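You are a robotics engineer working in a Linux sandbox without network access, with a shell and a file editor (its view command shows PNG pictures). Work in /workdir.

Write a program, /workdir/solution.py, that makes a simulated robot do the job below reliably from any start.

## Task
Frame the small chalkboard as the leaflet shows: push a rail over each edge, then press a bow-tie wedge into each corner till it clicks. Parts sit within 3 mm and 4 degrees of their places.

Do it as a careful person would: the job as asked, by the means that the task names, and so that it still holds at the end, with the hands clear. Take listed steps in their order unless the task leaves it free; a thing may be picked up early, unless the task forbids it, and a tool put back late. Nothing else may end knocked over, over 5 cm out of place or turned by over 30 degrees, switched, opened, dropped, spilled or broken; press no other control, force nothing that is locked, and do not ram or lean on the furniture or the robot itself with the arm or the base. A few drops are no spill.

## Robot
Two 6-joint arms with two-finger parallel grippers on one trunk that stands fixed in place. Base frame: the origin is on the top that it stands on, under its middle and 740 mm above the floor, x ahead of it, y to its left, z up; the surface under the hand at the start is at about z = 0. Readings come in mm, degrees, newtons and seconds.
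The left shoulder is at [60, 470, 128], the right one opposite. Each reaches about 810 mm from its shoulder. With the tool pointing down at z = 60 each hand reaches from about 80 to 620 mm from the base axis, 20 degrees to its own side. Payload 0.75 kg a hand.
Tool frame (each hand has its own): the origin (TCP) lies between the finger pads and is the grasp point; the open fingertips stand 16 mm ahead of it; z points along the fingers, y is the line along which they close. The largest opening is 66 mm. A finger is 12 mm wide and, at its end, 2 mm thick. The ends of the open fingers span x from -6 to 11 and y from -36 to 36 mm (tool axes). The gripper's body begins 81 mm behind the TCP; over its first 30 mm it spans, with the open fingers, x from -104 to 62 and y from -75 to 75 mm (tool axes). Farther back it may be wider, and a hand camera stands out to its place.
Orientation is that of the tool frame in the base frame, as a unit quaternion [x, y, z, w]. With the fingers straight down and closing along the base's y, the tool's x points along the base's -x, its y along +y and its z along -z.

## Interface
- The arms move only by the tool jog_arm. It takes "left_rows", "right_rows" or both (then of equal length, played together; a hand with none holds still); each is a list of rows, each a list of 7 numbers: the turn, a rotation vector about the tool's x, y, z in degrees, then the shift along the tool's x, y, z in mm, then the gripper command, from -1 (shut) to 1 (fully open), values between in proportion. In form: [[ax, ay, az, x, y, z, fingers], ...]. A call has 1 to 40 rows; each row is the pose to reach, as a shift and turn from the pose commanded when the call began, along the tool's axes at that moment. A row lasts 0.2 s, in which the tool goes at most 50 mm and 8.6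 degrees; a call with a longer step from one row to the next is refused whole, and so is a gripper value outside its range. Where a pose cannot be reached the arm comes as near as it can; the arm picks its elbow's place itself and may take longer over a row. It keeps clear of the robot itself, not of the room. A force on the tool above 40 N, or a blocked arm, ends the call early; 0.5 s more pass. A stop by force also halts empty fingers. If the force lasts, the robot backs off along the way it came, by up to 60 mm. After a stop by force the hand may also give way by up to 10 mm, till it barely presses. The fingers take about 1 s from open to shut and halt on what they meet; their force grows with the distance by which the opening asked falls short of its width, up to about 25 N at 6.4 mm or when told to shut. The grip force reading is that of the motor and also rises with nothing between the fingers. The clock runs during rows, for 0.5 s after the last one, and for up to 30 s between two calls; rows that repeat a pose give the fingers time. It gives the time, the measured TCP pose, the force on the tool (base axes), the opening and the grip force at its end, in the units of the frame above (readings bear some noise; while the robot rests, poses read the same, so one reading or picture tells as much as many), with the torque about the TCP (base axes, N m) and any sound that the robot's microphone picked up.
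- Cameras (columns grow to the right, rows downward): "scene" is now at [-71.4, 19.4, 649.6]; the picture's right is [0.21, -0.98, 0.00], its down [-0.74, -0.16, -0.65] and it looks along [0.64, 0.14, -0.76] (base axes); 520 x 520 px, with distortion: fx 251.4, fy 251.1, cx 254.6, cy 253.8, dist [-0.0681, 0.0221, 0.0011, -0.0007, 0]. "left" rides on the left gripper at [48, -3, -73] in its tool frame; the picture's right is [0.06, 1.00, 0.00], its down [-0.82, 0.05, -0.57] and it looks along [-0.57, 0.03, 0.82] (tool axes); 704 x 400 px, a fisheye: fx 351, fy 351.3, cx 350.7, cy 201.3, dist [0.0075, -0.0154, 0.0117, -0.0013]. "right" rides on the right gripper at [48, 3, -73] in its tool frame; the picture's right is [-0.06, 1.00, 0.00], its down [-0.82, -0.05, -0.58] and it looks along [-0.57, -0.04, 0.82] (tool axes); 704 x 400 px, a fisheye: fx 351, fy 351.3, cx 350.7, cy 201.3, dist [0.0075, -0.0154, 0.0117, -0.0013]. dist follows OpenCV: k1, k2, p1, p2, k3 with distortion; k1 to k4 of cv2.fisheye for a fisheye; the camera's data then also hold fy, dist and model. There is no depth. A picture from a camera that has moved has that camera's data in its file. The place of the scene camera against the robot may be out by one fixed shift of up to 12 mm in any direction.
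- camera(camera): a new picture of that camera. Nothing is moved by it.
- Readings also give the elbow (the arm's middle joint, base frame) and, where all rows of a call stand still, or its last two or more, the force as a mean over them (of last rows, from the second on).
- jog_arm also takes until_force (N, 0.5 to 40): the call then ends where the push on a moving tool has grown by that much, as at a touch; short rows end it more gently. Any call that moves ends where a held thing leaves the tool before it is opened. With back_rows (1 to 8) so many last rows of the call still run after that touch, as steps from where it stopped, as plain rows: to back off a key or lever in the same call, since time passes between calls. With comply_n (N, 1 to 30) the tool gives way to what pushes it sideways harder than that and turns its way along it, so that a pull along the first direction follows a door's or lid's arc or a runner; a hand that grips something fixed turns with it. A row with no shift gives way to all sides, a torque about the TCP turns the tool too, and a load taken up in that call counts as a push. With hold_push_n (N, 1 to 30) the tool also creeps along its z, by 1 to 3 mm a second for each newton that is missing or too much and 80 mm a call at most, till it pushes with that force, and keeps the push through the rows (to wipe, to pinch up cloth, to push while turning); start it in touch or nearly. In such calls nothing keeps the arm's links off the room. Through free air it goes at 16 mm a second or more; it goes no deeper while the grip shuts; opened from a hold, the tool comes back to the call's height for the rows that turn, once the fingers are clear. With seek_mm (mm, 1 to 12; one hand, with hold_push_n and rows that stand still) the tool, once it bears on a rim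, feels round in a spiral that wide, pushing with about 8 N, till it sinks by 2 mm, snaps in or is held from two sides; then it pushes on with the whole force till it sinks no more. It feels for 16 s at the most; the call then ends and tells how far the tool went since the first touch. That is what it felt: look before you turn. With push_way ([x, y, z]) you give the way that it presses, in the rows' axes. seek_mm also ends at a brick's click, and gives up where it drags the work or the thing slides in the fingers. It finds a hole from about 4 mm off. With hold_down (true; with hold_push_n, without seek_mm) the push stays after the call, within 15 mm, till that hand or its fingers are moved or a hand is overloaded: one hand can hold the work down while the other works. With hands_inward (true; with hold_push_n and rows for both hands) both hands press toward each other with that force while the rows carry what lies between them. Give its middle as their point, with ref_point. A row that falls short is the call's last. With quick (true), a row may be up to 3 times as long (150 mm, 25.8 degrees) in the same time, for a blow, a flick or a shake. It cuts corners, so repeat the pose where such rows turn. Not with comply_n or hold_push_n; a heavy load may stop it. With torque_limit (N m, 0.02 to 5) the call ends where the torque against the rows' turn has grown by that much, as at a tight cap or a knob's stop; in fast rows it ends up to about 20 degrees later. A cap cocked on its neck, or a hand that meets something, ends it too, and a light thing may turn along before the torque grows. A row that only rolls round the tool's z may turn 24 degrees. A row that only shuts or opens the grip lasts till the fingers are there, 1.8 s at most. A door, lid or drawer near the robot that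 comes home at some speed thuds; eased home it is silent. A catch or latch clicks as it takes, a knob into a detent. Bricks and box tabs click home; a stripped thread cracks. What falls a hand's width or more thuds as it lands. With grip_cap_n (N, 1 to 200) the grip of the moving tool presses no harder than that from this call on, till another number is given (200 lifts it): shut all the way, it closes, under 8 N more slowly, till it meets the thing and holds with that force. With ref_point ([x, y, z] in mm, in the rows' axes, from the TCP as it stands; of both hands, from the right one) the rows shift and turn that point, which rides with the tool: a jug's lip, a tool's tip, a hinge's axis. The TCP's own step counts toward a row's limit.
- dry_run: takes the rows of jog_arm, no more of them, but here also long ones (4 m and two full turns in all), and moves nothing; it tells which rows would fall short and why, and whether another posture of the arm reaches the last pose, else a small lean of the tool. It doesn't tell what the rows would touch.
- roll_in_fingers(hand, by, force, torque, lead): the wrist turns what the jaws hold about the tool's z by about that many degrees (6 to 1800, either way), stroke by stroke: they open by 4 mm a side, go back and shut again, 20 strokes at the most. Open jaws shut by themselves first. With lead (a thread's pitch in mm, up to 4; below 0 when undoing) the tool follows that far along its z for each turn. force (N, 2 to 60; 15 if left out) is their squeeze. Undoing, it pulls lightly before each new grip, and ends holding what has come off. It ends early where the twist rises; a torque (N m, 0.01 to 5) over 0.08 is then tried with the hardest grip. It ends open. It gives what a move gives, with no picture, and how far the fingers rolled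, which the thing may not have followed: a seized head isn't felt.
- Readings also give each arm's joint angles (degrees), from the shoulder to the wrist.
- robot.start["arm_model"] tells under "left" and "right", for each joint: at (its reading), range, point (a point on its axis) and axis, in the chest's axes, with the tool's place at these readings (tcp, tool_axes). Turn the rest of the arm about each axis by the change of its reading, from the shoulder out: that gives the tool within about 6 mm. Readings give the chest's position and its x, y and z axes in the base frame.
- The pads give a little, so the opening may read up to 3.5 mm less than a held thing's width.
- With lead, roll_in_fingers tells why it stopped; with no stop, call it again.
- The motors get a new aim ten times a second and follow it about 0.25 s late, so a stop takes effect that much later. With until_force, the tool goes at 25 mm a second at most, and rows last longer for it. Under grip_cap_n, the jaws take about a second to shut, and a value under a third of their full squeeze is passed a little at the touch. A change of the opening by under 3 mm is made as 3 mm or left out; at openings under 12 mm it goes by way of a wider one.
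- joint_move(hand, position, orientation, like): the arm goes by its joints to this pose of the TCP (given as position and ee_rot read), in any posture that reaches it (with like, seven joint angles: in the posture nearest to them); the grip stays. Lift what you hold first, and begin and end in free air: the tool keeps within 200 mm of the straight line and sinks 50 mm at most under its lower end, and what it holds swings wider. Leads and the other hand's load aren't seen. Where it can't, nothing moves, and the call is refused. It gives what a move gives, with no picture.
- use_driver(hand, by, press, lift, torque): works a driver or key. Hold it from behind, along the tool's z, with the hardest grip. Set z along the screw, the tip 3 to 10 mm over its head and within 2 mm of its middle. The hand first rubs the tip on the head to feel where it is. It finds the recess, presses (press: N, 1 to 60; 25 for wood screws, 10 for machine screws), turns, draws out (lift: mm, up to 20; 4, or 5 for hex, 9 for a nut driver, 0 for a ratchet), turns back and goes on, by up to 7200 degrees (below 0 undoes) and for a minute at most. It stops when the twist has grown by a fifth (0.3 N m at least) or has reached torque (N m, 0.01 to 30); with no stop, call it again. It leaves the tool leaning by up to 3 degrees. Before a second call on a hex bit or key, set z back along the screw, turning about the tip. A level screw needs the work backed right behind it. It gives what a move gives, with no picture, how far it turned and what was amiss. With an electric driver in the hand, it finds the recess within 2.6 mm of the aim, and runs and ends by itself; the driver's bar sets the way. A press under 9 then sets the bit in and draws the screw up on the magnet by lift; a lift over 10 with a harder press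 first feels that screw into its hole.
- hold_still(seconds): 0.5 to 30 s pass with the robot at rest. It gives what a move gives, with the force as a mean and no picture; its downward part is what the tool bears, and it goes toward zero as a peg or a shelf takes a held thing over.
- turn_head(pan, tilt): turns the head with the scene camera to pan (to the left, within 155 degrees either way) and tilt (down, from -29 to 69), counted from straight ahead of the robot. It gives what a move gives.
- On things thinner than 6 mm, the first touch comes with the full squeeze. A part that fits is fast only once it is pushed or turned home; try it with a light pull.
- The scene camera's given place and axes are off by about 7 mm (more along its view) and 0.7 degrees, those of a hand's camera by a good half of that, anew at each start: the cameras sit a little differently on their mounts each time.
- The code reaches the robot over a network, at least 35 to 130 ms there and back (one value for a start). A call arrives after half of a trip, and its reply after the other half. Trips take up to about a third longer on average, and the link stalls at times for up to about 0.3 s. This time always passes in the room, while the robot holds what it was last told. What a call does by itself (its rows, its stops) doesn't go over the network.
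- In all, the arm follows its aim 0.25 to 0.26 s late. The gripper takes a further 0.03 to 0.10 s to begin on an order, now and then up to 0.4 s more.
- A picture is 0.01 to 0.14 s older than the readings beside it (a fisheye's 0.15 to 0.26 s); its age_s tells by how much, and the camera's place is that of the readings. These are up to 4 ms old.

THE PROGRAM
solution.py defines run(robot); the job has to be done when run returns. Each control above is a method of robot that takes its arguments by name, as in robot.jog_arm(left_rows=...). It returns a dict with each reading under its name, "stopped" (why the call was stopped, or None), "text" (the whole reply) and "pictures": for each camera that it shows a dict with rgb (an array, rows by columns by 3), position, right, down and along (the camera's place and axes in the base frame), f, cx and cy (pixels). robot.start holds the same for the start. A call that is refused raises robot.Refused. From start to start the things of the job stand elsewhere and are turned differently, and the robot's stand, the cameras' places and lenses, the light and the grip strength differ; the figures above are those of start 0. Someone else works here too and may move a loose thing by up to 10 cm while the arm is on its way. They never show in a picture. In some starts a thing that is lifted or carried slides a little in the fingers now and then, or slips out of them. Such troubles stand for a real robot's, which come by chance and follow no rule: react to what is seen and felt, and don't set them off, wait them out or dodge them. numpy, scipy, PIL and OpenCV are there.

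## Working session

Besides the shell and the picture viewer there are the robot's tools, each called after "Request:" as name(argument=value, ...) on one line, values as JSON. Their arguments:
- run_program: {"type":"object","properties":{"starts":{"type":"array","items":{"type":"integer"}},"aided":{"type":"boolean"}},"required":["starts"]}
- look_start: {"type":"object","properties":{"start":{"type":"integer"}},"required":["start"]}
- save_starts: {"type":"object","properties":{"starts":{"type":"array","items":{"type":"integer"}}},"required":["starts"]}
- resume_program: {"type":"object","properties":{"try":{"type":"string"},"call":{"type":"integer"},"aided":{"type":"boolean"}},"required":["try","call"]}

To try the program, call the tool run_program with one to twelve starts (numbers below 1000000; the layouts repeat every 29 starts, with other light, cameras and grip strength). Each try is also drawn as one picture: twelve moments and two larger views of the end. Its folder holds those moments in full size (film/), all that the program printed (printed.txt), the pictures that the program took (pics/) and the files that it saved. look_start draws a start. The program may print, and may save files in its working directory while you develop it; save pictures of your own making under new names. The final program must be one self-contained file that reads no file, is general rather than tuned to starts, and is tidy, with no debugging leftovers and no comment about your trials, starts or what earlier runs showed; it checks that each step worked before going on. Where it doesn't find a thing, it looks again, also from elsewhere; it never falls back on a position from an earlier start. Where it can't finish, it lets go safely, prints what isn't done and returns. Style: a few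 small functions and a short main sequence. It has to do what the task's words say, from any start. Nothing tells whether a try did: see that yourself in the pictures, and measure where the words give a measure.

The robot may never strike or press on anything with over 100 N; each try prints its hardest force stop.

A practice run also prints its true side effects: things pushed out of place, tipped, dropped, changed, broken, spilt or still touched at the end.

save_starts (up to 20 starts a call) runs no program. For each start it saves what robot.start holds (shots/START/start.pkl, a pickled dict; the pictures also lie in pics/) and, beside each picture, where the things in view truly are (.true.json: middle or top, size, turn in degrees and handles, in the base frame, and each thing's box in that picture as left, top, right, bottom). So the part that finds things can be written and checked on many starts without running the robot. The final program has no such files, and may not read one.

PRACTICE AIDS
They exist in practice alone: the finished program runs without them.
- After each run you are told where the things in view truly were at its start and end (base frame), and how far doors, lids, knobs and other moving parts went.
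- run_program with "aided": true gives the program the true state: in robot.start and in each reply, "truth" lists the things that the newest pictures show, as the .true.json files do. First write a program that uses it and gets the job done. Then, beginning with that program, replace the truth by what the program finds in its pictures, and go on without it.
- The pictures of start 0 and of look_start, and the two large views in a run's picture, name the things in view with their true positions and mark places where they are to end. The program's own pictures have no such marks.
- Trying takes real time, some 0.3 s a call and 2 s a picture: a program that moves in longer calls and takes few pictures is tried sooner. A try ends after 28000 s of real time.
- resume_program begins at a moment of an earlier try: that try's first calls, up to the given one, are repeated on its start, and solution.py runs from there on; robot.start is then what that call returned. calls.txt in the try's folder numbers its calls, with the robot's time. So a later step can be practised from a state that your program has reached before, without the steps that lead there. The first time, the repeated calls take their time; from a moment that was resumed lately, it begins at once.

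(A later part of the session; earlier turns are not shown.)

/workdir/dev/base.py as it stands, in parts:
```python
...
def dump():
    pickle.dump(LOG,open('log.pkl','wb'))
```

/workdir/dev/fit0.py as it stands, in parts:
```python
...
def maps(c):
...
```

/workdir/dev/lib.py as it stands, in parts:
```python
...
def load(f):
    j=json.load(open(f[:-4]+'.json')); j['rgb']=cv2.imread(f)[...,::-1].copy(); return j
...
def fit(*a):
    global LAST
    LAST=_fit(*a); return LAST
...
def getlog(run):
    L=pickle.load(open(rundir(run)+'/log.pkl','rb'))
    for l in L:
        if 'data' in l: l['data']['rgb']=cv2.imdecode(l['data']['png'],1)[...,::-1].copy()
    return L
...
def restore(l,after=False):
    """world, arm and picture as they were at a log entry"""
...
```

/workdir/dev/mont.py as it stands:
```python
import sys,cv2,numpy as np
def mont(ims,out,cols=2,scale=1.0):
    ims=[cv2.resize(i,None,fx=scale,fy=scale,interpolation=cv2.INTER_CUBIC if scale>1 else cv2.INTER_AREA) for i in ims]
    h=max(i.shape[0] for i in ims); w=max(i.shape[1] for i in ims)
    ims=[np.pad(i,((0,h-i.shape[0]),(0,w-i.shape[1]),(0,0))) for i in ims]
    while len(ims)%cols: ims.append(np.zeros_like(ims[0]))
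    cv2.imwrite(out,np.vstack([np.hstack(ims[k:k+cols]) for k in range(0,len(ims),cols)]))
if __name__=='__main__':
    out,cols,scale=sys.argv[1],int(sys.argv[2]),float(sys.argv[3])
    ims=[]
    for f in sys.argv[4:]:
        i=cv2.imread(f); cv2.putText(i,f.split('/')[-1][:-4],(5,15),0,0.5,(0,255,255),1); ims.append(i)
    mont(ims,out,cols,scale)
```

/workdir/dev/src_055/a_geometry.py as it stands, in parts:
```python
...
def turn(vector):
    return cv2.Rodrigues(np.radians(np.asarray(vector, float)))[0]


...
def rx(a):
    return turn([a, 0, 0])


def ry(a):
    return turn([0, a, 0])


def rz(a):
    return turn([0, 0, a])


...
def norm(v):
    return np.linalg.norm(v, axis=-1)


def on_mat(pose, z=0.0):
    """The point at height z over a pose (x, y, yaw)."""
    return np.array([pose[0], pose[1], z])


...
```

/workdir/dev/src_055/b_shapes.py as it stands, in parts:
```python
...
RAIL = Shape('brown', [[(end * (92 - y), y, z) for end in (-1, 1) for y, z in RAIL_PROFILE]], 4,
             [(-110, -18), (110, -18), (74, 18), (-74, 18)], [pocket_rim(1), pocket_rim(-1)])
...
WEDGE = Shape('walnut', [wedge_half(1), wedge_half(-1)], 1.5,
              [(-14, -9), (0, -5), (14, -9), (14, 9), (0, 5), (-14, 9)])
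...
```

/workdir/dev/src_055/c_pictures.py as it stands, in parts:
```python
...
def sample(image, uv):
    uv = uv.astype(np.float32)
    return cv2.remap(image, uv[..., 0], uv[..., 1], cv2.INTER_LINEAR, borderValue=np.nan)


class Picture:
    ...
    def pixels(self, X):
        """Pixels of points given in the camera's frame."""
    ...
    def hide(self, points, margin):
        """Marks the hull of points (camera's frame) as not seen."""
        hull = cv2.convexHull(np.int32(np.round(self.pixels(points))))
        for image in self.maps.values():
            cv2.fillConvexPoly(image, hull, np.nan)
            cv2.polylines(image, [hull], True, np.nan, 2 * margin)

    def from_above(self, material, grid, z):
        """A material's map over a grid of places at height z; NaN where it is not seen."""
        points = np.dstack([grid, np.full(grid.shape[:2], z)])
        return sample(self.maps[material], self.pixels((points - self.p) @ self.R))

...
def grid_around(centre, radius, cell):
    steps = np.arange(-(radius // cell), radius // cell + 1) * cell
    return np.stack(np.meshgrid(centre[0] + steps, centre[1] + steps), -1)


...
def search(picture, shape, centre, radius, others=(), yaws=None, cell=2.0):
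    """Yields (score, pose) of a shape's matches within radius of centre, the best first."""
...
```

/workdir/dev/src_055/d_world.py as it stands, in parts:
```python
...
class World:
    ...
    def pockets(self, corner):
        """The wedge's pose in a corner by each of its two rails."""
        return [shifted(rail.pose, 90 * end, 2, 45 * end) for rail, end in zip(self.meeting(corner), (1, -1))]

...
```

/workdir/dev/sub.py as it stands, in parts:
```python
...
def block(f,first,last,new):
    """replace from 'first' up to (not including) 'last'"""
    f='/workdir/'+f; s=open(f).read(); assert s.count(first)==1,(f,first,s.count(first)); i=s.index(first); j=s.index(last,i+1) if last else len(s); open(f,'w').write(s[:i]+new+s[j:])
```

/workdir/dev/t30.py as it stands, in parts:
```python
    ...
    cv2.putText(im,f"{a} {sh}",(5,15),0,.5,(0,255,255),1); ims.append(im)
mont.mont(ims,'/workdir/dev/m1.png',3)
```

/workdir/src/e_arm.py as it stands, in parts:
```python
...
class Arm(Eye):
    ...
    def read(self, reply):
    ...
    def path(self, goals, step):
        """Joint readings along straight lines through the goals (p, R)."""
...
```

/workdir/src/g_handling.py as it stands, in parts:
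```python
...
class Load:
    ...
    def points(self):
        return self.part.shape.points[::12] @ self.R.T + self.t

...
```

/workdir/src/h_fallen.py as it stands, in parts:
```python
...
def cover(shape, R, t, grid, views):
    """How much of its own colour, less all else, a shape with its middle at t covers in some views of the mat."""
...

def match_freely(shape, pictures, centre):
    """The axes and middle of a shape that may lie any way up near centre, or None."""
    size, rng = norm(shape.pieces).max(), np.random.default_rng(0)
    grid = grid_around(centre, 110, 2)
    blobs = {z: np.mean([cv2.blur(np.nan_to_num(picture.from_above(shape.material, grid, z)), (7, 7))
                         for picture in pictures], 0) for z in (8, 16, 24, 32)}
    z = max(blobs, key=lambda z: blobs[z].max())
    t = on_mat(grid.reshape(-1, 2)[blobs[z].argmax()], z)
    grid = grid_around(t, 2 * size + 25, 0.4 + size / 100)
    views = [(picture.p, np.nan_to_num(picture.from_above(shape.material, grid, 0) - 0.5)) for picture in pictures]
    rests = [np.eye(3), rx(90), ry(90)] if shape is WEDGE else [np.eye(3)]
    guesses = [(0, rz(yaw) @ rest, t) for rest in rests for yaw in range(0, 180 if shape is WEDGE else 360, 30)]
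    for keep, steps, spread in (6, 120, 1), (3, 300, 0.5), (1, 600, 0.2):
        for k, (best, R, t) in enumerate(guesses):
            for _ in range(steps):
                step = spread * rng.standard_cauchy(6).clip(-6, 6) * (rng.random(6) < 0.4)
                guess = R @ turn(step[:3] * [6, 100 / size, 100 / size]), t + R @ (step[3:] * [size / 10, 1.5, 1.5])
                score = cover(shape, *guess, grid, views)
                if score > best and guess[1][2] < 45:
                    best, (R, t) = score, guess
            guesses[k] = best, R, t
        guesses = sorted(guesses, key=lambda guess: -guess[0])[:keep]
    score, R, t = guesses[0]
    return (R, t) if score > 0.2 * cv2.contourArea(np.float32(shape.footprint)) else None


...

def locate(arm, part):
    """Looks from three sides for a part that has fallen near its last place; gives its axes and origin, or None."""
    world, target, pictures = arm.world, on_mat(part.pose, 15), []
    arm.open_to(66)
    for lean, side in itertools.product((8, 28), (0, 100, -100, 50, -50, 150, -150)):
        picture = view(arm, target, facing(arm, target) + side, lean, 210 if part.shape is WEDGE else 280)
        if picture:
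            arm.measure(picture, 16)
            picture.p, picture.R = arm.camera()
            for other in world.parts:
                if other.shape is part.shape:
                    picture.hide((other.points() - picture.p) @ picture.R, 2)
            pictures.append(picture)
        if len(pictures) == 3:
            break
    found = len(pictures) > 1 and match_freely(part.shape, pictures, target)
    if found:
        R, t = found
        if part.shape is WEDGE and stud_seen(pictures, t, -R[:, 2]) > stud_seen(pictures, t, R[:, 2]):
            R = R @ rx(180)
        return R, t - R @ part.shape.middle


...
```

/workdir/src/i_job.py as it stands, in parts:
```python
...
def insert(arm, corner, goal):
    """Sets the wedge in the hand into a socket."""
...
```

```bash
cd /workdir; cat src/c_pictures.py; sed -n 1,55p src/b_shapes.py
```

```text
# ---------------------------------------------------------------- pictures

def above(value, limit, softness):
    return 0.5 + 0.5 * np.tanh((value - limit) / (2 * softness))


def sample(image, uv):
    uv = uv.astype(np.float32)
    return cv2.remap(image, uv[..., 0], uv[..., 1], cv2.INTER_LINEAR, borderValue=np.nan)


class Picture:
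    """A picture with its lens and a map (0 to 1) for each material."""

    def __init__(self, data):
        self.data = data
        self.R = np.array([data['right'], data['down'], data['along']], float).T
        self.R = Rotation.from_matrix(self.R).as_matrix()
        self.p = np.array(data['position'], float)
        self.rgb = cv2.GaussianBlur(data['rgb'].astype(np.float32), (0, 0), 0.7) + 4
        r, g, b = np.log(self.rgb).transpose(2, 0, 1)
        green = (r - g < -0.08) & (b < g) & (g > 3.8)
        if green.sum() < 500:
            green[:] = True
        red, blue, light = (v - np.median(v[green]) for v in (r - g, b - g, g))
        brown = above(red, 0.25, 0.035)
        self.maps = {
            'light': light,
            'mat': above(-red, -0.09, 0.02),
            'dark': above(-light, 0.3, 0.06),
            'brown': brown,
            'wood': brown * above(-blue, 0.17, 0.03),
            'walnut': above(red - blue, 0.17, 0.03) * above(blue, -0.22, 0.03) * above(-light, 0.25, 0.07),
            'slate': above(red, 0.08, 0.02) * above(blue, 0.03, 0.03) * above(-light, 0.25, 0.06)}

    def pixels(self, X):
        """Pixels of points given in the camera's frame."""
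        d, k = self.data, self.data['dist']
        x, y, z = np.moveaxis(X, -1, 0)
        if d['model'] == 'fisheye':
            r = np.hypot(x, y) + 1e-9
            t = np.arctan2(r, z)
            gain = t * np.polyval([*k[::-1], 1], t * t) / r
            u, v = x * gain, y * gain
        else:
            x, y = x / np.maximum(z, 1), y / np.maximum(z, 1)
            r2 = x * x + y * y
            gain = np.polyval([k[4], k[1], k[0], 1], r2)
            u = x * gain + 2 * k[2] * x * y + k[3] * (r2 + 2 * x * x)
            v = y * gain + 2 * k[3] * x * y + k[2] * (r2 + 2 * y * y)
        return np.stack([u * d['f'] + d['cx'], v * d['fy'] + d['cy']], -1)

    def hide(self, points, margin):
        """Marks the hull of points (camera's frame) as not seen."""
        hull = cv2.convexHull(np.int32(np.round(self.pixels(points))))
        for image in self.maps.values():
            cv2.fillConvexPoly(image, hull, np.nan)
            cv2.polylines(image, [hull], True, np.nan, 2 * margin)

    def from_above(self, material, grid, z):
        """A material's map over a grid of places at height z; NaN where it is not seen."""
        points = np.dstack([grid, np.full(grid.shape[:2], z)])
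        return sample(self.maps[material], self.pixels((points - self.p) @ self.R))

    def edges(self, shape, R, t, others, reach):
        """Finds the contour of a shape at (R, t), among others, within reach pixels.

        Gives the points found, their pixels and normals, and the points that could have been seen."""
        X = shape.points @ R.T + t
        i = shape.outline(-R.T @ t) & (~shape.is_rim | (reach <= 6))
        for other, M, origin in others:
            # An edge does not show in front of a thing of its own colour either.
            depth = np.where(shape.is_rim | (other is not shape), 1, 3)[:, None]
            i &= ~other.hides((X * depth - origin) @ M, -origin @ M)
        i = np.flatnonzero(i)
        if not len(i):
            return i, np.zeros((0, 2)), np.zeros((0, 2)), i
        X = X[i]
        uv = self.pixels(X)
        normal = (self.pixels(X + 0.1 * shape.along[i] @ R.T) - uv)[:, ::-1] * [1, -1]
        outward = self.pixels(X + 0.1 * (shape.face + shape.next_face)[i] @ R.T) - uv
        normal *= (np.sign((normal * outward).sum(1)) / (norm(normal) + 1e-9))[:, None]
        s = np.arange(-reach - 3, reach + 3.1, 0.5)
        lines = uv[:, None] + normal[:, None] * s[:, None]
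        profile = np.where(shape.is_rim[i, None], 2 * sample(self.maps['light'], lines),
                           sample(self.maps[shape.material], lines))
        drop = -7.5 * gaussian_filter1d(profile, 2.5, order=1, mode='nearest', truncate=2.4)
        in_view = i[np.isfinite(drop[:, len(s) // 2])]
        colours = np.nan_to_num(sample(self.rgb, lines))
        slope = norm(gaussian_filter1d(colours, 1.2, axis=1, order=1, mode='nearest'))
        # A wedge's faces take on the colour of what is near, so right at its contour any contrast counts.
        drop = np.nan_to_num(np.maximum(drop, slope / 13) if shape is WEDGE and reach <= 6 else drop)
        rows, columns = np.arange(len(uv)), np.arange(len(s))
        k = np.argmax(drop * np.exp(-0.5 * (s / reach)**2) * (abs(s) <= reach), 1)
        peak = np.argmax(slope * (abs(columns - k[:, None]) <= 3), 1).clip(1, len(s) - 2)
        a, b, c = (slope[rows, peak + step] for step in (-1, 0, 1))
        found = (drop[rows, k] > 0.3) & (b >= a) & (b >= c)
        offset = s[peak] + 0.25 * (a - c) / np.minimum(a - 2 * b + c, -1e-6)
        return i[found], (uv + normal * offset[:, None])[found], normal[found], in_view


def fit(picture, placed, x0, cov, reach, count=1, hint=0.0):
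    """Refines the estimate (x0, cov), from x0 + hint on, till the first count things placed(x) match the picture.

    A thing is (shape, R, t). Gives the new estimate, the share of their contours that fits, and for
    the first thing that share among its lengthwise edges or among its other ones, whichever is less."""
    x, x0, prior = np.append(x0 + hint, 0.0), np.append(x0, 0.0), np.linalg.inv(block_diag(cov, 0.25))
    for reach in [r for r in (36, 24, 16, 10, 6, 4, 3, 2) if r <= reach]:
        things = placed(x[:-1])
        edges = [picture.edges(*things[k], things[:k] + things[k + 1:], reach) for k in range(count)]

        def misses(x):
            return [((picture.pixels(shape.points[i] @ R.T + t) - uv) * normal).sum(1) + x[-1]
                    for (shape, R, t), (i, uv, normal, _) in zip(placed(x[:-1]), edges)]

        miss = np.concatenate(misses(x))
        J = np.array([np.concatenate(misses(x + step)) - miss for step in 0.01 * np.eye(len(x))]).T / 0.01
        scale, start = max(0.5, reach / 6), x
        for _ in range(8):
            weighted = J.T / (1 + ((miss + J @ (x - start)) / scale)**2) / max(1.25, scale)**2
            information = prior + weighted @ J
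            x = start + np.linalg.solve(information, prior @ (x0 - start) - weighted @ miss)
    fitting, in_view = [e[0][abs(miss) < 1.2] for miss, e in zip(misses(x), edges)], [e[3] for e in edges]
    lengthwise = abs(things[0][0].along[:, 0]) > 0.9
    share = sum(map(len, fitting)) / max(sum(map(len, in_view)), 20)
    least = min(kind[fitting[0]].sum() / max(kind[in_view[0]].sum(), 8) for kind in (lengthwise, ~lengthwise))
    return x[:-1], np.linalg.inv(information)[:-1, :-1], share, least


def grid_around(centre, radius, cell):
    steps = np.arange(-(radius // cell), radius // cell + 1) * cell
    return np.stack(np.meshgrid(centre[0] + steps, centre[1] + steps), -1)


def stencil(shape, yaw, cell, grow=0.0):
    """Top view of a shape, grown by some mm, as a small map."""
    half = int((norm(np.array(shape.footprint)).max() + 14) / cell)
    image = np.zeros((8 * half + 4, 8 * half + 4), np.float32)
    corners = np.int32((np.array(shape.footprint) @ rz(yaw)[:2, :2].T * 4 / cell + 4 * half + 1.5) * 16)
    cv2.fillPoly(image, [corners], 1, shift=4)
    if grow:
        cv2.polylines(image, [corners], True, 1, int(8 * grow / cell), shift=4)
    return cv2.resize(image, None, fx=0.25, fy=0.25, interpolation=cv2.INTER_AREA)


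def search(picture, shape, centre, radius, others=(), yaws=None, cell=2.0):
    """Yields (score, pose) of a shape's matches within radius of centre, the best first."""
    material, heights, period, step = {BOARD: ('slate', [10], 90, 3), RAIL: ('brown', [1, 11, 20], 360, 3),
                                       WEDGE: ('walnut', [3, 12], 180, 12)}[shape]
    grid = grid_around(centre, radius + norm(np.array(shape.footprint)).max() + 14, cell)
    solid = np.min([picture.from_above(material, grid, z) for z in heights], 0)
    bare = np.max([picture.from_above('mat', grid, z) for z in heights], 0) if shape is WEDGE else 1 - solid
    solid, bare = np.nan_to_num(solid - 0.5), np.nan_to_num(bare - 0.5)
    best, best_yaw = np.full(solid.shape, -1.0), np.zeros(solid.shape)
    for yaw in np.arange(*(yaws or (0, period)), step):
        inside = stencil(shape, yaw, cell)
        ring = stencil(shape, yaw, cell, 9) - inside
        score = cv2.filter2D(solid, -1, inside / inside.sum()) + cv2.filter2D(bare, -1, ring / ring.sum())
        best_yaw[score > best] = yaw
        best = np.maximum(best, score)
    best[(norm(grid - centre[:2]) > radius) | (grid[..., 0] < 50)] = -1
    for part in others:
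        best[covered(grid, part.shape, part.pose, 6)] = -1
    while True:
        at = np.unravel_index(best.argmax(), best.shape)
        pose = np.append(grid[at], best_yaw[at])
        yield best[at], pose
        best[covered(grid, shape, pose, 16)] = -1


def covered(points, shape, pose, margin):
    """Which of the points (x, y) lie within a margin of the box round a shape."""
    local = (points[..., :2] - pose[:2]) @ rz(pose[2])[:2, :2]
    return (abs(local) <= np.max(np.abs(shape.footprint), 0) + margin).all(-1)


# ---------------------------------------------------------------- shapes

class Shape:
    """Points along the edges of a thing made of convex pieces (which may join at x = 0)."""

    def __init__(self, material, pieces, spacing, footprint=None, rims=()):
        self.material, self.footprint, self.pieces = material, footprint, np.array(pieces)
        self.middle = UP * self.pieces[..., 2].max() / 2
        self.hull = np.unique(ConvexHull(np.vstack(pieces)).equations.round(4), axis=0)
        edges = []
        for corners in map(np.array, pieces):
            hull = ConvexHull(corners)
            faces = hull.equations[:, :3]
            for i, k in itertools.product(range(len(faces)), range(3)):
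                j = hull.neighbors[i, k]
                a, b = corners[np.delete(hull.simplices[i], k)]
                if j > i and faces[i] @ faces[j] < 0.9999 and (a[0] or b[0]):
                    edges.append((a, b, faces[i], faces[j], False))
        for rim in map(np.array, rims):
            for a, b in zip(rim, rim[1:]):
                inward = rim.mean(0) - (a + b) / 2
                edges.append((a, b, UP, inward / norm(inward) - UP, True))
        rows = []
        for a, b, *rest in edges:
            n = max(1, int(norm(b - a) / (1 if rest[-1] else spacing)))
            rows += [(a + (b - a) * (k + 0.5) / n, (b - a) / norm(b - a), *rest) for k in range(n)]
        self.points, self.along, self.face, self.next_face, self.is_rim = map(np.array, zip(*rows))

    def only(self, kept):
        """The same shape with just some of its points."""
        shape = copy.copy(self)
        for name in 'points', 'along', 'face', 'next_face', 'is_rim':
            setattr(shape, name, getattr(self, name)[kept])
        return shape

    def outline(self, eye):
        """Which of the points lie on a contour as seen from eye."""
        sight = eye - self.points
        return self.is_rim | ((sight * self.face).sum(1) * (sight * self.next_face).sum(1) < 0)

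    def distance(self, points):
        """About how far points in the shape's frame are outside it."""
        return (points @ self.hull[:, :3].T + self.hull[:, 3]).max(-1)

    def hides(self, points, eye):
        """Which of the points are behind the shape or right beside it, as seen from eye."""
        rate = (eye - points) @ self.hull[:, :3].T + 1e-9
        crossing = (1.5 - points @ self.hull[:, :3].T - self.hull[:, 3]) / rate
        return np.where(rate < 0, crossing, 0).max(1).clip(0) < np.where(rate > 0, crossing, 1).min(1)


def pocket_rim(end):
    """Rim of the half socket in the mitre at one end (1 or -1) of a rail."""
    corners = [(5.25, 0), (9.2, 14.2), (-9.2, 14.2), (-5.25, 0)]
    return [[end * x, y, 22] for x, y, _ in (shifted(np.array([90, 2, 135]), *c) for c in corners)]
```

```bash
cd /workdir/dev; cat lib.py; python - <<'E'
from lib import *
import mont
ims=[]
for run in '058_start45','058_start33':
    L=[l for l in getlog(run) if l['tag']=='locate']
    print(run,[(l['call'],l['arm']) for l in L])
    for l in L[:3] if run.endswith('45') else L[:9]:
        im=cv2.imdecode(l['data']['png'],1); cv2.putText(im,f"{run} {l['call']}",(5,15),0,.5,(0,255,255),1); ims.append(cv2.resize(im,None,fx=.8,fy=.8))
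mont.mont(ims,'/workdir/dev/m1.png',3)
E
```

```text
import glob,json,pickle,os,sys
import os
for f in sorted(glob.glob('/workdir/src/[a-y]_*.py')): exec(compile(open(f).read(),f,'exec'))
np.set_printoptions(precision=2,suppress=True,linewidth=200)
SH=dict(B=BOARD,R=RAIL,W=WEDGE)
def load(f):
    j=json.load(open(f[:-4]+'.json')); j['rgb']=cv2.imread(f)[...,::-1].copy(); return j
class FakeRobot:
    def __init__(s,start): s.start=start
def overlay(picture,things,sc=1,gamma=.7,base=None):
    im=np.uint8(255*(picture.data['rgb'][...,::-1]/255.)**gamma) if base is None else cv2.cvtColor(np.uint8(255*np.nan_to_num(picture.maps[base]).clip(0,1)),cv2.COLOR_GRAY2BGR)
    im=cv2.resize(im,None,fx=sc,fy=sc,interpolation=cv2.INTER_CUBIC)
    for k,(shape,R,t) in enumerate(things):
        i=shape.outline(-R.T@t)
        for other,M,o in things[:k]+things[k+1:]: i&=~other.hides((shape.points@R.T+t-o)@M,-o@M)
        for u in picture.pixels(shape.points[i]@R.T+t):
            if np.isfinite(u).all() and abs(u).max()<2000: cv2.circle(im,np.int32(((u+.5)*sc-.5)*16),12,(0,0,255),-1,cv2.LINE_AA,4)
    m=cv2.resize(np.uint8(np.isnan(picture.maps['mat'])),None,fx=sc,fy=sc,interpolation=cv2.INTER_NEAREST); im[m>0,0]=np.minimum(im[m>0,0].astype(int)+70,255)
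    return im
def seen(arm,parts,jit=np.zeros(6)):
    p,R=arm.camera(); p,R=p+jit[:3],turn(jit[3:])@R
    return [(a.shape,R.T@rz(a.pose[2]),R.T@(on_mat(a.pose,a.z)-p)) for a in parts]+([arm.load.seen()] if arm.load else [])
_fit=fit
def fit(*a):
    global LAST
    LAST=_fit(*a); return LAST
def rundir(run): return sorted(glob.glob('/workdir/runs/%03d_start%s'%(int(str(run).split('/')[0]),(str(run)+'/*').split('/')[1])))[0]
def getlog(run):
    L=pickle.load(open(rundir(run)+'/log.pkl','rb'))
    for l in L:
        if 'data' in l: l['data']['rgb']=cv2.imdecode(l['data']['png'],1)[...,::-1].copy()
    return L
def start(n): return pickle.load(open(f'/workdir/shots/{n}/start.pkl','rb'))
def mkpart(W,nm,slot,z):
    p=Part.__new__(Part); p.world,p.shape,p.slot,p.z=W,SH[nm],slot,z; return p
def restore(l,after=False):
    """world, arm and picture as they were at a log entry"""
    W=World(FakeRobot(start(0))); A=getattr(W,l['arm']); A.read(l['reply'])
    P=Picture(l['data']); A.mount=A.mount[0],A.reading[1].T@P.R
    W.x=l['x'].copy(); W.cov=np.float64(l['cov']); parts=l['parts']; ld=l['load']; W.jit=np.zeros(6)
    if after and 'x1' in l: W.x=l['x1'][:-6].copy(); parts=l['parts1']; W.jit=l['x1'][-6:]
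    if after and 'load1' in l: ld=l['load1']
    W.parts=[mkpart(W,*p) for p in parts]
    W.board=[p for p in W.parts if p.shape is BOARD][0]
    if ld:
        A.load=Load.__new__(Load); A.load.arm,A.load.part,A.load.R,A.load.t=A,mkpart(W,ld[0],None,0),ld[1],ld[2]
    return W,A,A.picture(l['data'])
def unsnap(path):
    import io,zlib
    class U(pickle.Unpickler):
        def persistent_load(s,k): return globals()[k[1]]
    W,n=U(io.BytesIO(zlib.decompress(open(path,'rb').read()))).load(); W.room.free=np.float32(W.room.free); [p.__dict__.setdefault('tried',[]) for p in W.parts]; return WTraceback (most recent call last):
  File "<stdin>", line 5, in <module>
  File "/workdir/dev/lib.py", line 29, in getlog
    L=pickle.load(open(rundir(run)+'/log.pkl','rb'))
                       ~~~~~~^^^^^
  File "/workdir/dev/lib.py", line 27, in rundir
    def rundir(run): return sorted(glob.glob('/workdir/runs/%03d_start%s'%(int(str(run).split('/')[0]),(str(run)+'/*').split('/')[1])))[0]
                                                                           ~~~^^^^^^^^^^^^^^^^^^^^^^^^
ValueError: invalid literal for int() with base 10: '058_start45'
```

View /workdir/dev/m1.png

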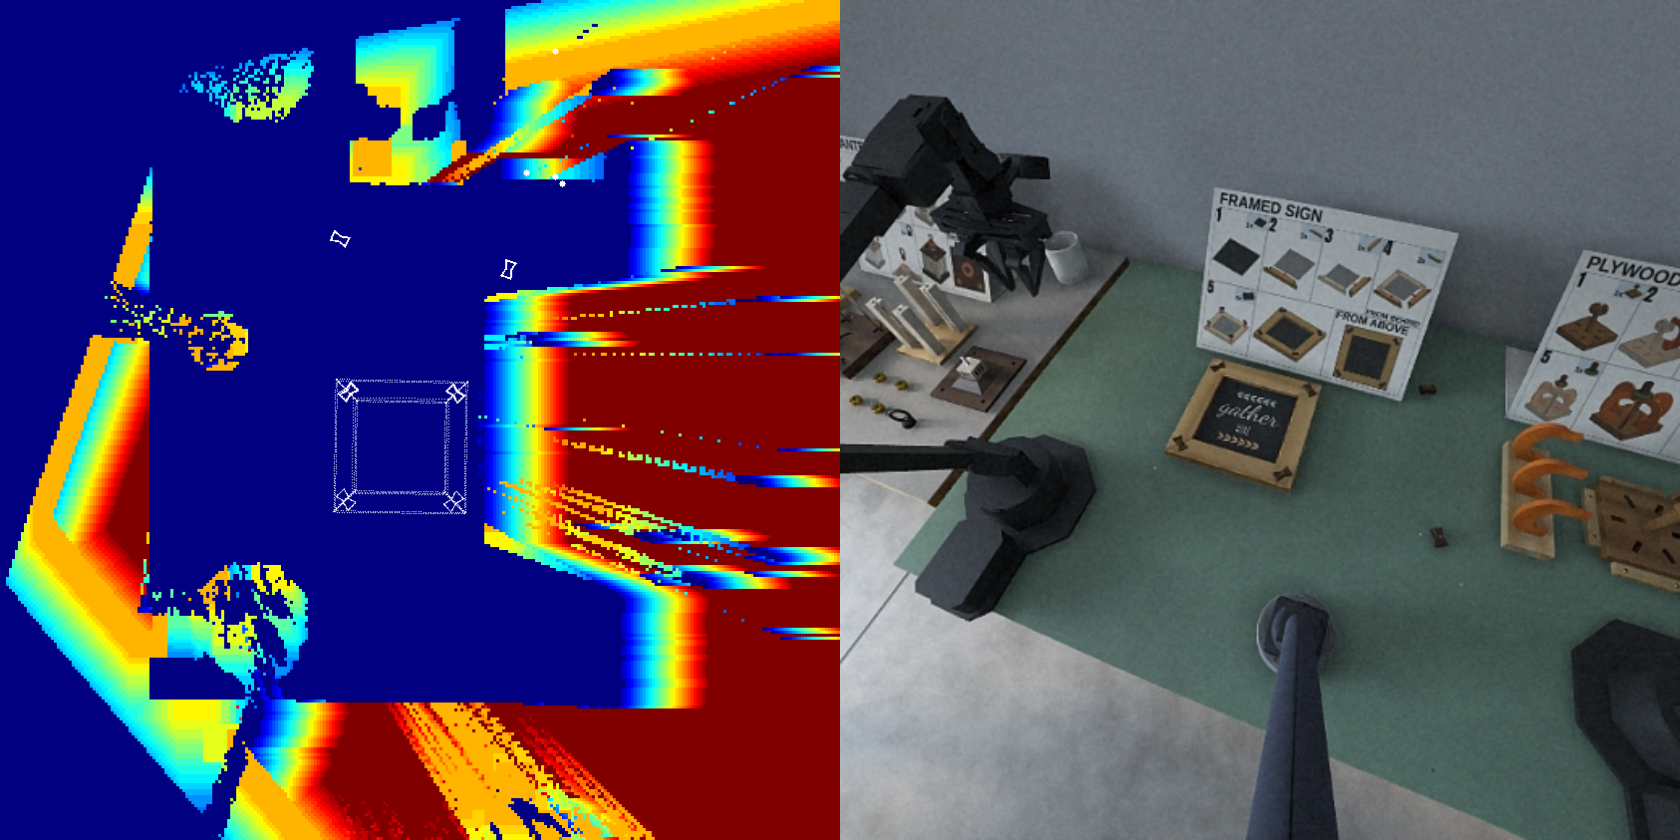

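```bash
cd /workdir/dev; python - <<'E'
from lib import *
import mont
ims=[]
for run in '58/45','58/33':
    L=[l for l in getlog(run) if l['tag']=='locate']
    print(run,[(l['call'],l['arm']) for l in L])
    for l in L[:3] if run.endswith('45') else L[3:12]:
        im=cv2.imdecode(l['data']['png'],1); cv2.putText(im,f"{run} {l['call']}",(5,15),0,.5,(0,255,255),1); ims.append(cv2.resize(im,None,fx=.8,fy=.8))
mont.mont(ims,'/workdir/dev/m1.png',3)
E
```

```text
58/45 [(43, 'left'), (46, 'left'), (49, 'left'), (63, 'left'), (66, 'left'), (69, 'left')]
58/33 [(84, 'left'), (87, 'left'), (91, 'left'), (192, 'left'), (195, 'left'), (198, 'left'), (218, 'right'), (221, 'right'), (225, 'right'), (259, 'right'), (262, 'right'), (266, 'right'), (291, 'right'), (294, 'right'), (298, 'right')]
```

View /workdir/dev/m1.png

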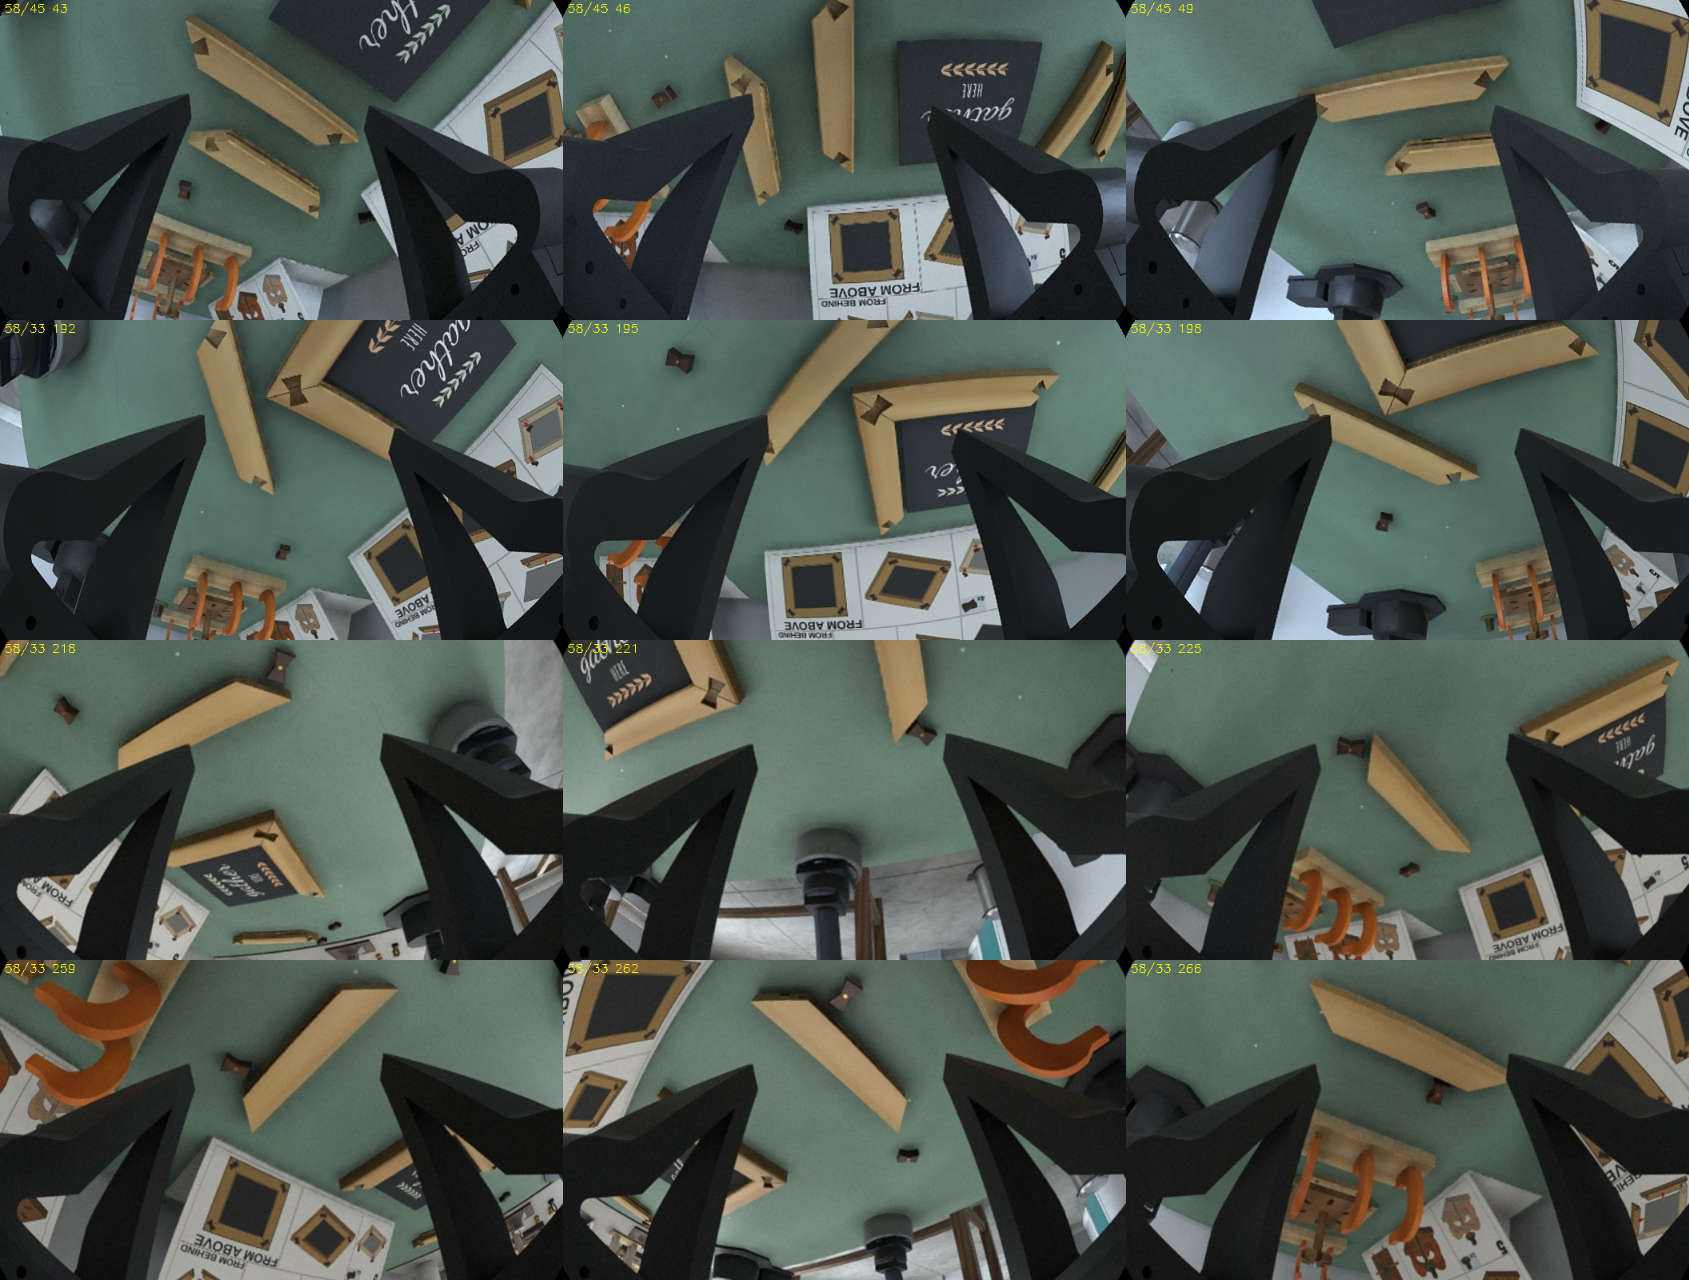

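```bash
cd /workdir/dev; cat > t60.py <<'E'
from lib import *
import re
def events():
    for d in sorted(glob.glob('/workdir/runs/0[3-9]*_start*')):
        if not os.path.exists(d+'/trace.txt') or not os.path.exists(d+'/log.pkl'): continue
        T=open(d+'/trace.txt').read()
        ev=re.findall(r'^\s*(\d+)\s+locate (\w+) ([RW])\[([^\]]*)\]',T,re.M)
        if not ev: continue
        L=None
        for k,(call,arm,sh,pose) in enumerate(ev):
            if L is None: L=[l for l in pickle.load(open(d+'/log.pkl','rb')) if l['tag']=='locate']
            end=int(ev[k+1][0]) if k+1<len(ev) else 1e9
            ls=[l for l in L if int(call)<l['call']<=end and l['arm']==arm][-3:]
            yield d.split('/')[-1],int(call),sh,np.array(pose.split(),float),ls
def pictures_of(ls,shape):
    out=[]
    for l in ls:
        l['data']['rgb']=cv2.imdecode(l['data']['png'],1)[...,::-1].copy()
        W,A,P=restore(l,True)
        for o in W.parts:
            if o.shape is shape: P.hide((o.points()-P.p)@P.R,2)
        out.append(P)
    return W,out
if __name__=='__main__':
    E=[e for e in events()]
    pickle.dump(E,open('locates.pkl','wb'))
    print(len(E),sum(e[2]=='R' for e in E))
    for run,call,sh,pose,ls in E:
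        if sh!='R' or len(ls)<2: continue
        W,Ps=pictures_of(ls,RAIL)
        r=match_freely(RAIL,Ps,on_mat(pose,15))
        line=[]
        for P in Ps:
            s,p=next(search(P,RAIL,pose,140,cell=2))
            x,_,share,least=fit(P,lambda x:[(RAIL,P.R.T@rz(x[2]),P.R.T@(on_mat(x)-P.p))],p,np.diag([16,16,9.]),16)
            line.append('%.2f %s %.2f %.2f'%(s,x.round(),share,least))
        print(run,call,r and (r[0][2].round(2),r[1].round()),*line,sep=' | ')
E
python t60.py
```

```text
91 28
038_start5 | 187 | (array([0.  , 0.09, 1.  ]), array([393., 350.,  12.])) | 0.83 [392. 349.  19.] 0.98 0.98 | 0.80 [392. 350.  19.] 0.94 0.90 | 0.80 [393. 350.  19.] 0.77 0.55
039_start0 | 205 | (array([-0.02, -0.08,  1.  ]), array([289., 424.,   8.])) | 0.77 [287. 423.  95.] 0.81 0.67 | 0.79 [289. 423.  96.] 0.80 0.67 | 0.89 [289. 423.  95.] 0.89 0.84
039_start3 | 209 | (array([-0.01, -0.11,  0.99]), array([276., -24.,   9.])) | 0.88 [276. -23. 347.] 0.90 0.82 | 0.82 [276. -24. 347.] 0.83 0.67 | 0.77 [277. -24. 347.] 0.88 0.87
039_start3 | 242 | (array([-0.02, -0.17,  0.99]), array([276., -23.,   9.])) | 0.88 [277. -23. 347.] 0.89 0.82 | 0.82 [277. -23. 347.] 0.82 0.69 | 0.77 [276. -22. 347.] 0.84 0.78
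039_start3 | 275 | (array([-0.04, -0.15,  0.99]), array([278., -22.,  10.])) | 0.88 [277. -21. 347.] 0.90 0.80 | 0.82 [277. -21. 347.] 0.79 0.62 | 0.78 [276. -21. 347.] 0.80 0.74
039_start3 | 308 | (array([-0.04, -0.13,  0.99]), array([278., -21.,  10.])) | 0.89 [277. -21. 347.] 0.90 0.84 | 0.83 [278. -21. 347.] 0.83 0.67 | 0.78 [277. -20. 347.] 0.86 0.81
039_start4 | 292 | (array([-0.02, -0.19,  0.98]), array([438., 411.,   8.])) | 0.85 [440. 409. 162.] 0.89 0.86 | 0.85 [439. 410. 162.] 0.91 0.90 | 0.87 [439. 410. 162.] 0.92 0.89
039_start6 | 206 | (array([-0.01,  0.12,  0.99]), array([206., 307.,  10.])) | 0.87 [202. 307.   0.] 0.87 0.81 | 0.81 [204. 306.  -0.] 0.89 0.89 | 0.82 [204. 306.   0.] 0.87 0.87
039_start6 | 305 | (array([0.02, 0.19, 0.98]), array([359., 397.,   8.])) | 0.81 [358. 396. 346.] 0.81 0.75 | 0.80 [360. 395. 346.] 0.93 0.89 | 0.82 [360. 395. 346.] 0.91 0.87
039_start6 | 327 | (array([-0.01,  0.11,  0.99]), array([361., 400.,   8.])) | 0.83 [359. 399. 346.] 0.79 0.75 | 0.81 [361. 397. 346.] 0.92 0.85 | 0.83 [361. 399. 346.] 0.93 0.88
043_start11 | 223 | (array([0.01, 0.31, 0.95]), array([354., 232.,  15.])) | 0.72 [354. 231. 179.] 0.53 0.36 | 0.79 [352. 234. 179.] 0.63 0.42 | 0.67 [353. 234. 179.] 0.56 0.54
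043_start11 | 261 | (array([-0.01, -0.03,  1.  ]), array([199., -44.,   7.])) | 0.79 [198. -45. 135.] 0.90 0.87 | 0.79 [201. -44. 135.] 0.90 0.83 | 0.75 [199. -46. 135.] 0.69 0.56
043_start15 | 120 | None | 0.25 [186. 140. 273.] 0.00 0.00 | 0.24 [180. 148. 273.] 0.00 0.00 | 0.23 [177. 213. 271.] 0.03 0.00
043_start15 | 143 | None | 0.24 [ 56. 272.  99.] 0.00 0.00 | 0.28 [168. 220. 270.] 0.00 0.00
043_start15 | 168 | None | 0.25 [180. 136. 270.] 0.00 0.00 | 0.25 [174. 146. 270.] 0.00 0.00 | 0.23 [174. 212. 270.] 0.04 0.00
043_start15 | 180 | None | 0.24 [180. 162. 270.] 0.00 0.00 | 0.27 [168. 220. 270.] 0.00 0.00
043_start15 | 205 | None | 0.26 [180. 137. 270.] 0.00 0.00 | 0.25 [174. 147. 270.] 0.00 0.00 | 0.22 [172. 213. 270.] 0.04 0.00
043_start15 | 217 | None | 0.24 [180. 163. 270.] 0.00 0.00 | 0.26 [168. 219. 270.] 0.00 0.00
048_start26 | 39 | (array([0.01, 0.02, 1.  ]), array([304., 256.,  12.])) | 0.85 [304. 256. 185.] 0.95 0.92 | 0.87 [304. 258. 185.] 0.96 0.96 | 0.82 [304. 256. 185.] 0.89 0.89
058_start33 | 80 | (array([-0.01, -0.08,  1.  ]), array([364., -23.,  11.])) | 0.91 [364. -22. 354.] 0.96 0.96 | 0.85 [364. -22. 354.] 0.80 0.60 | 0.79 [364. -23. 354.] 0.74 0.66
058_start33 | 188 | (array([ 0.  ,  0.28, -0.96]), array([244., -16.,  11.])) | 0.84 [245. -15. 129.] 0.81 0.67 | 0.67 [245. -15. 129.] 0.83 0.69 | 0.76 [243. -16. 129.] 0.97 0.95
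058_start33 | 214 | (array([0.02, 0.63, 0.78]), array([ 294., -127.,   15.])) | 0.61 [ 292. -127.  182.] 0.42 0.14 | 0.39 [ 265. -131.    2.] 0.39 0.11 | 0.85 [ 294. -129.  182.] 0.57 0.26
058_start33 | 255 | (array([ 0.01, -0.15,  0.99]), array([ 355., -176.,   13.])) | 0.85 [ 354. -175.  182.] 0.47 0.17 | 0.82 [ 352. -176.  183.] 0.41 0.15 | 0.81 [ 355. -177.  182.] 0.53 0.22
058_start33 | 287 | (array([ 0.  , -0.15,  0.99]), array([ 356., -176.,   13.])) | 0.85 [ 354. -175.  182.] 0.48 0.17 | 0.83 [ 353. -176.  183.] 0.42 0.16 | 0.79 [ 356. -177.  182.] 0.52 0.19
058_start40 | 175 | (array([-0.01,  0.23,  0.97]), array([142., -23.,  13.])) | 0.86 [142. -23. 141.] 0.96 0.94 | 0.86 [140. -21. 141.] 0.86 0.78 | 0.85 [140. -23. 141.] 0.88 0.83
058_start45 | 39 | (array([-0.03,  0.89,  0.45]), array([318., -16.,  11.])) | 0.85 [318. -16. 173.] 0.97 0.95 | 0.81 [319. -17. 173.] 0.92 0.92 | 0.79 [317. -16. 173.] 0.99 0.98
058_start45 | 59 | (array([0.01, 0.85, 0.52]), array([322., -11.,  10.])) | 0.83 [319. -11. 173.] 0.97 0.94 | 0.82 [320. -12. 173.] 0.90 0.88 | 0.80 [319. -11. 173.] 1.00 1.00
```

```bash
cd /workdir; python - <<'E'
import sys; sys.path.insert(0,'dev'); from sub import *
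block('src/h_fallen.py','def match_freely','def locate','''def first_guesses(shape, pictures, centre):
    """Axes and middles of a shape lying on each of its faces where its colour shows near centre."""
    if shape is RAIL:
        _, pose = max((next(search(picture, RAIL, centre, 140)) for picture in pictures), key=lambda match: match[0])
        return [(rz(pose[2] + yaw) @ rx(roll), on_mat(pose, 14)) for yaw in (0, 180) for roll in (0, 90, -90)]
    grid = grid_around(centre, 110, 2)
    blobs = {z: np.mean([cv2.blur(np.nan_to_num(picture.from_above(shape.material, grid, z)), (7, 7))
                         for picture in pictures], 0) for z in (8, 16, 24, 32)}
    z = max(blobs, key=lambda z: blobs[z].max())
    t = on_mat(grid.reshape(-1, 2)[blobs[z].argmax()], z)
    return [(rz(yaw) @ rest, t) for rest in (np.eye(3), rx(90), ry(90)) for yaw in range(0, 180, 30)]


def match_freely(shape, pictures, centre):
    """The axes and middle of a shape that may lie any way up near centre, or None."""
    size, rng = norm(shape.pieces).max(), np.random.default_rng(0)
    guesses = [(0, R, t) for R, t in first_guesses(shape, pictures, centre)]
    grid = grid_around(guesses[0][2], size + 45, 0.4 + size / 200)
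    views = [(picture.p, np.nan_to_num(picture.from_above(shape.material, grid, 0) - 0.5)) for picture in pictures]
    for keep, steps, spread in (6, 120, 1), (3, 300, 0.5), (1, 600, 0.2):
        for k, (best, R, t) in enumerate(guesses):
            for _ in range(steps):
                step = spread * rng.standard_cauchy(6).clip(-6, 6) * (rng.random(6) < 0.4)
                guess = R @ turn(step[:3] * [6, 100 / size, 100 / size]), t + R @ (1.5 * step[3:])
                score = cover(shape, *guess, grid, views)
                if score > best and guess[1][2] < 45:
                    best, (R, t) = score, guess
            guesses[k] = best, R, t
        guesses = sorted(guesses, key=lambda guess: -guess[0])[:keep]
    score, R, t = guesses[0]
    return (R, t) if score > 0.2 * cv2.contourArea(np.float32(shape.footprint)) else None


def stud_seen(picture, R, t):
    """Whether the top of a wedge with these axes and this middle bears the brass stud."""
    spot = t + 7 * R[:, 2] + np.dstack([grid_around((0, 0), 3, 0.5), np.zeros((13, 13))]) @ picture.R.T
    return np.nan_to_num(sample(picture.maps['wood'], picture.pixels((spot - picture.p) @ picture.R))).mean() > 0.05


def pockets_seen(picture, R, t):
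    """Whether the top of a rail with these axes and this middle has the pockets."""
    def placed(x):
        M = R @ turn(x[3:])
        return [(RAIL, picture.R.T @ M, picture.R.T @ (t + x[:3] - M @ RAIL.middle - picture.p))]

    return fit(picture, placed, np.zeros(6), np.diag([4, 4, 4, 15, 2, 2])**2, 16)[3] > 0.38


def right_way_up(shape, pictures, R, t):
    """A part has the same outline when it is turned over; the marks on its top tell which way it lies."""
    def votes(M):
        marked = pockets_seen if shape is RAIL else stud_seen
        return sum(2 * marked(picture, M, t) - 1 for picture in pictures
                   if M[:, 2] @ (picture.p - t) > 0.3 * norm(picture.p - t))

    return max(R, R @ ry(180), key=lambda M: (votes(M), M[2, 2]))


''')
sub('src/h_fallen.py','''        R, t = found
        if part.shape is WEDGE and stud_seen(pictures, t, -R[:, 2]) > stud_seen(pictures, t, R[:, 2]):
            R = R @ rx(180)
        return R, t - R @ part.shape.middle
''','''        R = right_way_up(part.shape, pictures, *found)
        return R, found[1] - R @ part.shape.middle
''')
E
cd dev; cat > t61.py <<'E'
from t60 import *
import time
for run,call,sh,pose,ls in pickle.load(open('locates.pkl','rb')):
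    if sh!=sys.argv[1] or len(ls)<2: continue
    S=SH[sh]; W,Ps=pictures_of(ls,S); t0=time.time()
    r=match_freely(S,Ps,on_mat(pose,15))
    if not r: print(run,call,None); continue
    R=right_way_up(S,Ps,*r); v=[]
    if sh=='R':
      for M in (R,R@ry(180)):
        for P in Ps:
            if M[:,2]@(P.p-r[1])>.3*norm(P.p-r[1]): pockets_seen(P,M,r[1]); v.append('%.2f'%sys.modules['lib'].LAST[3])
        v.append('|')
    T=open(f'/workdir/runs/{run}/trace.txt').read(); m=re.search(r'^\s*%d\s+locate.*?-> (.*?)\n'%call,T,re.M|re.S).group(1)
    m=re.search(r'\], (\[[^\]]*\])\], array\((\[[^\]]*\])',m)
    print(run,call,R[2].round(2),(r[1]-R@S.middle).round(),*v,'was',m and m.group(1),m and m.group(2),'%.1fs'%(time.time()-t0))
E
python t61.py R
```

```text
038_start5 187 [-0.   0.1  1. ] [393. 351.  -1.] 0.97 0.90 0.57 | | was [-0.0, 0.1, 0.99] [392.56, 350.53,  -0.65] 3.6s
039_start0 205 [ 0.   -0.09  1.  ] [291. 423.  -3.] 0.89 0.74 0.89 | | was [-0.02, -0.08, 1.0] [290.44, 423.23,  -2.52] 3.6s
039_start3 209 [-0.01 -0.11  0.99] [276. -26.  -2.] 0.79 0.72 0.86 | | was [-0.02, -0.15, 0.99] [275.52, -25.87,  -0.46] 3.5s
039_start3 242 [-0.01 -0.11  0.99] [276. -25.  -2.] 0.80 0.73 0.80 | | was [-0.03, -0.18, 0.98] [275.71, -24.92,   0.08] 3.5s
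039_start3 275 [-0.   -0.11  0.99] [276. -23.  -2.] 0.79 0.74 0.76 | | was [-0.01, -0.13, 0.99] [275.44, -23.34,  -1.  ] 3.5s
039_start3 308 [-0.   -0.11  0.99] [277. -23.  -2.] 0.85 0.67 0.79 | | was [-0.02, -0.1, 0.99] [276.89, -22.79,  -0.77] 3.5s
039_start4 292 [-0.   -0.16  0.99] [441. 412.  -2.] 0.82 0.90 0.90 | | was [-0.02, -0.17, 0.99] [439.32, 412.74,  -3.16] 3.5s
039_start6 206 [0.   0.17 0.99] [205. 308.  -1.] 0.96 0.90 0.87 | | was [-0.0, 0.09, 1.0] [204.37, 307.35,  -2.22] 3.7s
039_start6 305 [-0.01  0.17  0.99] [360. 398.  -1.] 0.90 0.92 0.88 | | was [-0.02, 0.62, 0.78] [363.23, 401.64,   2.32] 4.1s
039_start6 327 [-0.    0.13  0.99] [363. 401.  -3.] 0.94 0.91 0.89 | | was [-0.01, 0.1, 0.99] [361.78, 400.65,  -2.89] 4.1s
043_start11 223 [0.   0.2  0.98] [354. 229.   2.] 0.96 0.91 0.96 | | was [0.01, 0.26, 0.97] [353.89, 229.46,   4.07] 4.0s
043_start11 261 [-0.01 -0.22  0.97] [201. -42.  -6.] 0.91 0.86 0.71 | | was [-0.0, -0.09, 1.0] [200.46, -43.53,  -2.89] 4.1s
043_start15 120 None
043_start15 143 None
043_start15 168 None
043_start15 180 None
043_start15 205 None
043_start15 217 None
048_start26 39 [ 0.01 -0.03  1.  ] [305. 257.  -0.] 0.94 0.92 0.89 | | was [0.0, 0.03, 1.0] [305.39, 256.23,  -0.52] 4.4s
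058_start33 80 [-0.   -0.08  1.  ] [363. -24.  -0.] 0.96 0.61 0.74 | | was [0.01, -0.07, 1.0] [363.24, -23.34,  -2.2 ] 4.4s
058_start33 188 [-0.01  0.12  0.99] [243. -15.   1.] 0.68 0.94 0.95 | | was [0.0, -0.03, -1.0] [244.54, -15.62,  19.94] 4.6s
058_start33 214 [-0.   -0.04 -1.  ] [ 293. -128.   22.] | 0.16 0.21 0.26 | was [0.02, 0.08, 1.0] [ 292.97, -129.3 ,    1.91] 4.5s
058_start33 255 [-0.01 -0.18 -0.98] [ 355. -178.   23.] | 0.22 0.14 0.23 | was [-0.0, 0.16, 0.99] [ 353.79, -177.48,    2.46] 4.3s
058_start33 287 [-0.   -0.18 -0.98] [ 355. -178.   22.] | 0.18 0.21 0.23 | was [0.0, -0.17, 0.99] [ 355.22, -174.21,    2.24] 4.3s
058_start40 175 [0.   0.25 0.97] [140. -25.   3.] 0.91 0.80 0.80 | | was [0.0, 0.18, 0.98] [140.26, -23.69,   1.28] 5.1s
058_start45 39 [-0.01  0.08  1.  ] [318. -18.  -2.] 0.95 0.93 0.98 | | was [-0.01, 0.88, 0.48] [319.14, -25.66,   3.19] 4.3s
058_start45 59 [-0.01  0.03  1.  ] [320. -12.  -2.] 0.94 0.90 1.00 | | was [-0.05, 0.87, 0.49] [320.83, -20.3 ,   2.89] 4.3s
```

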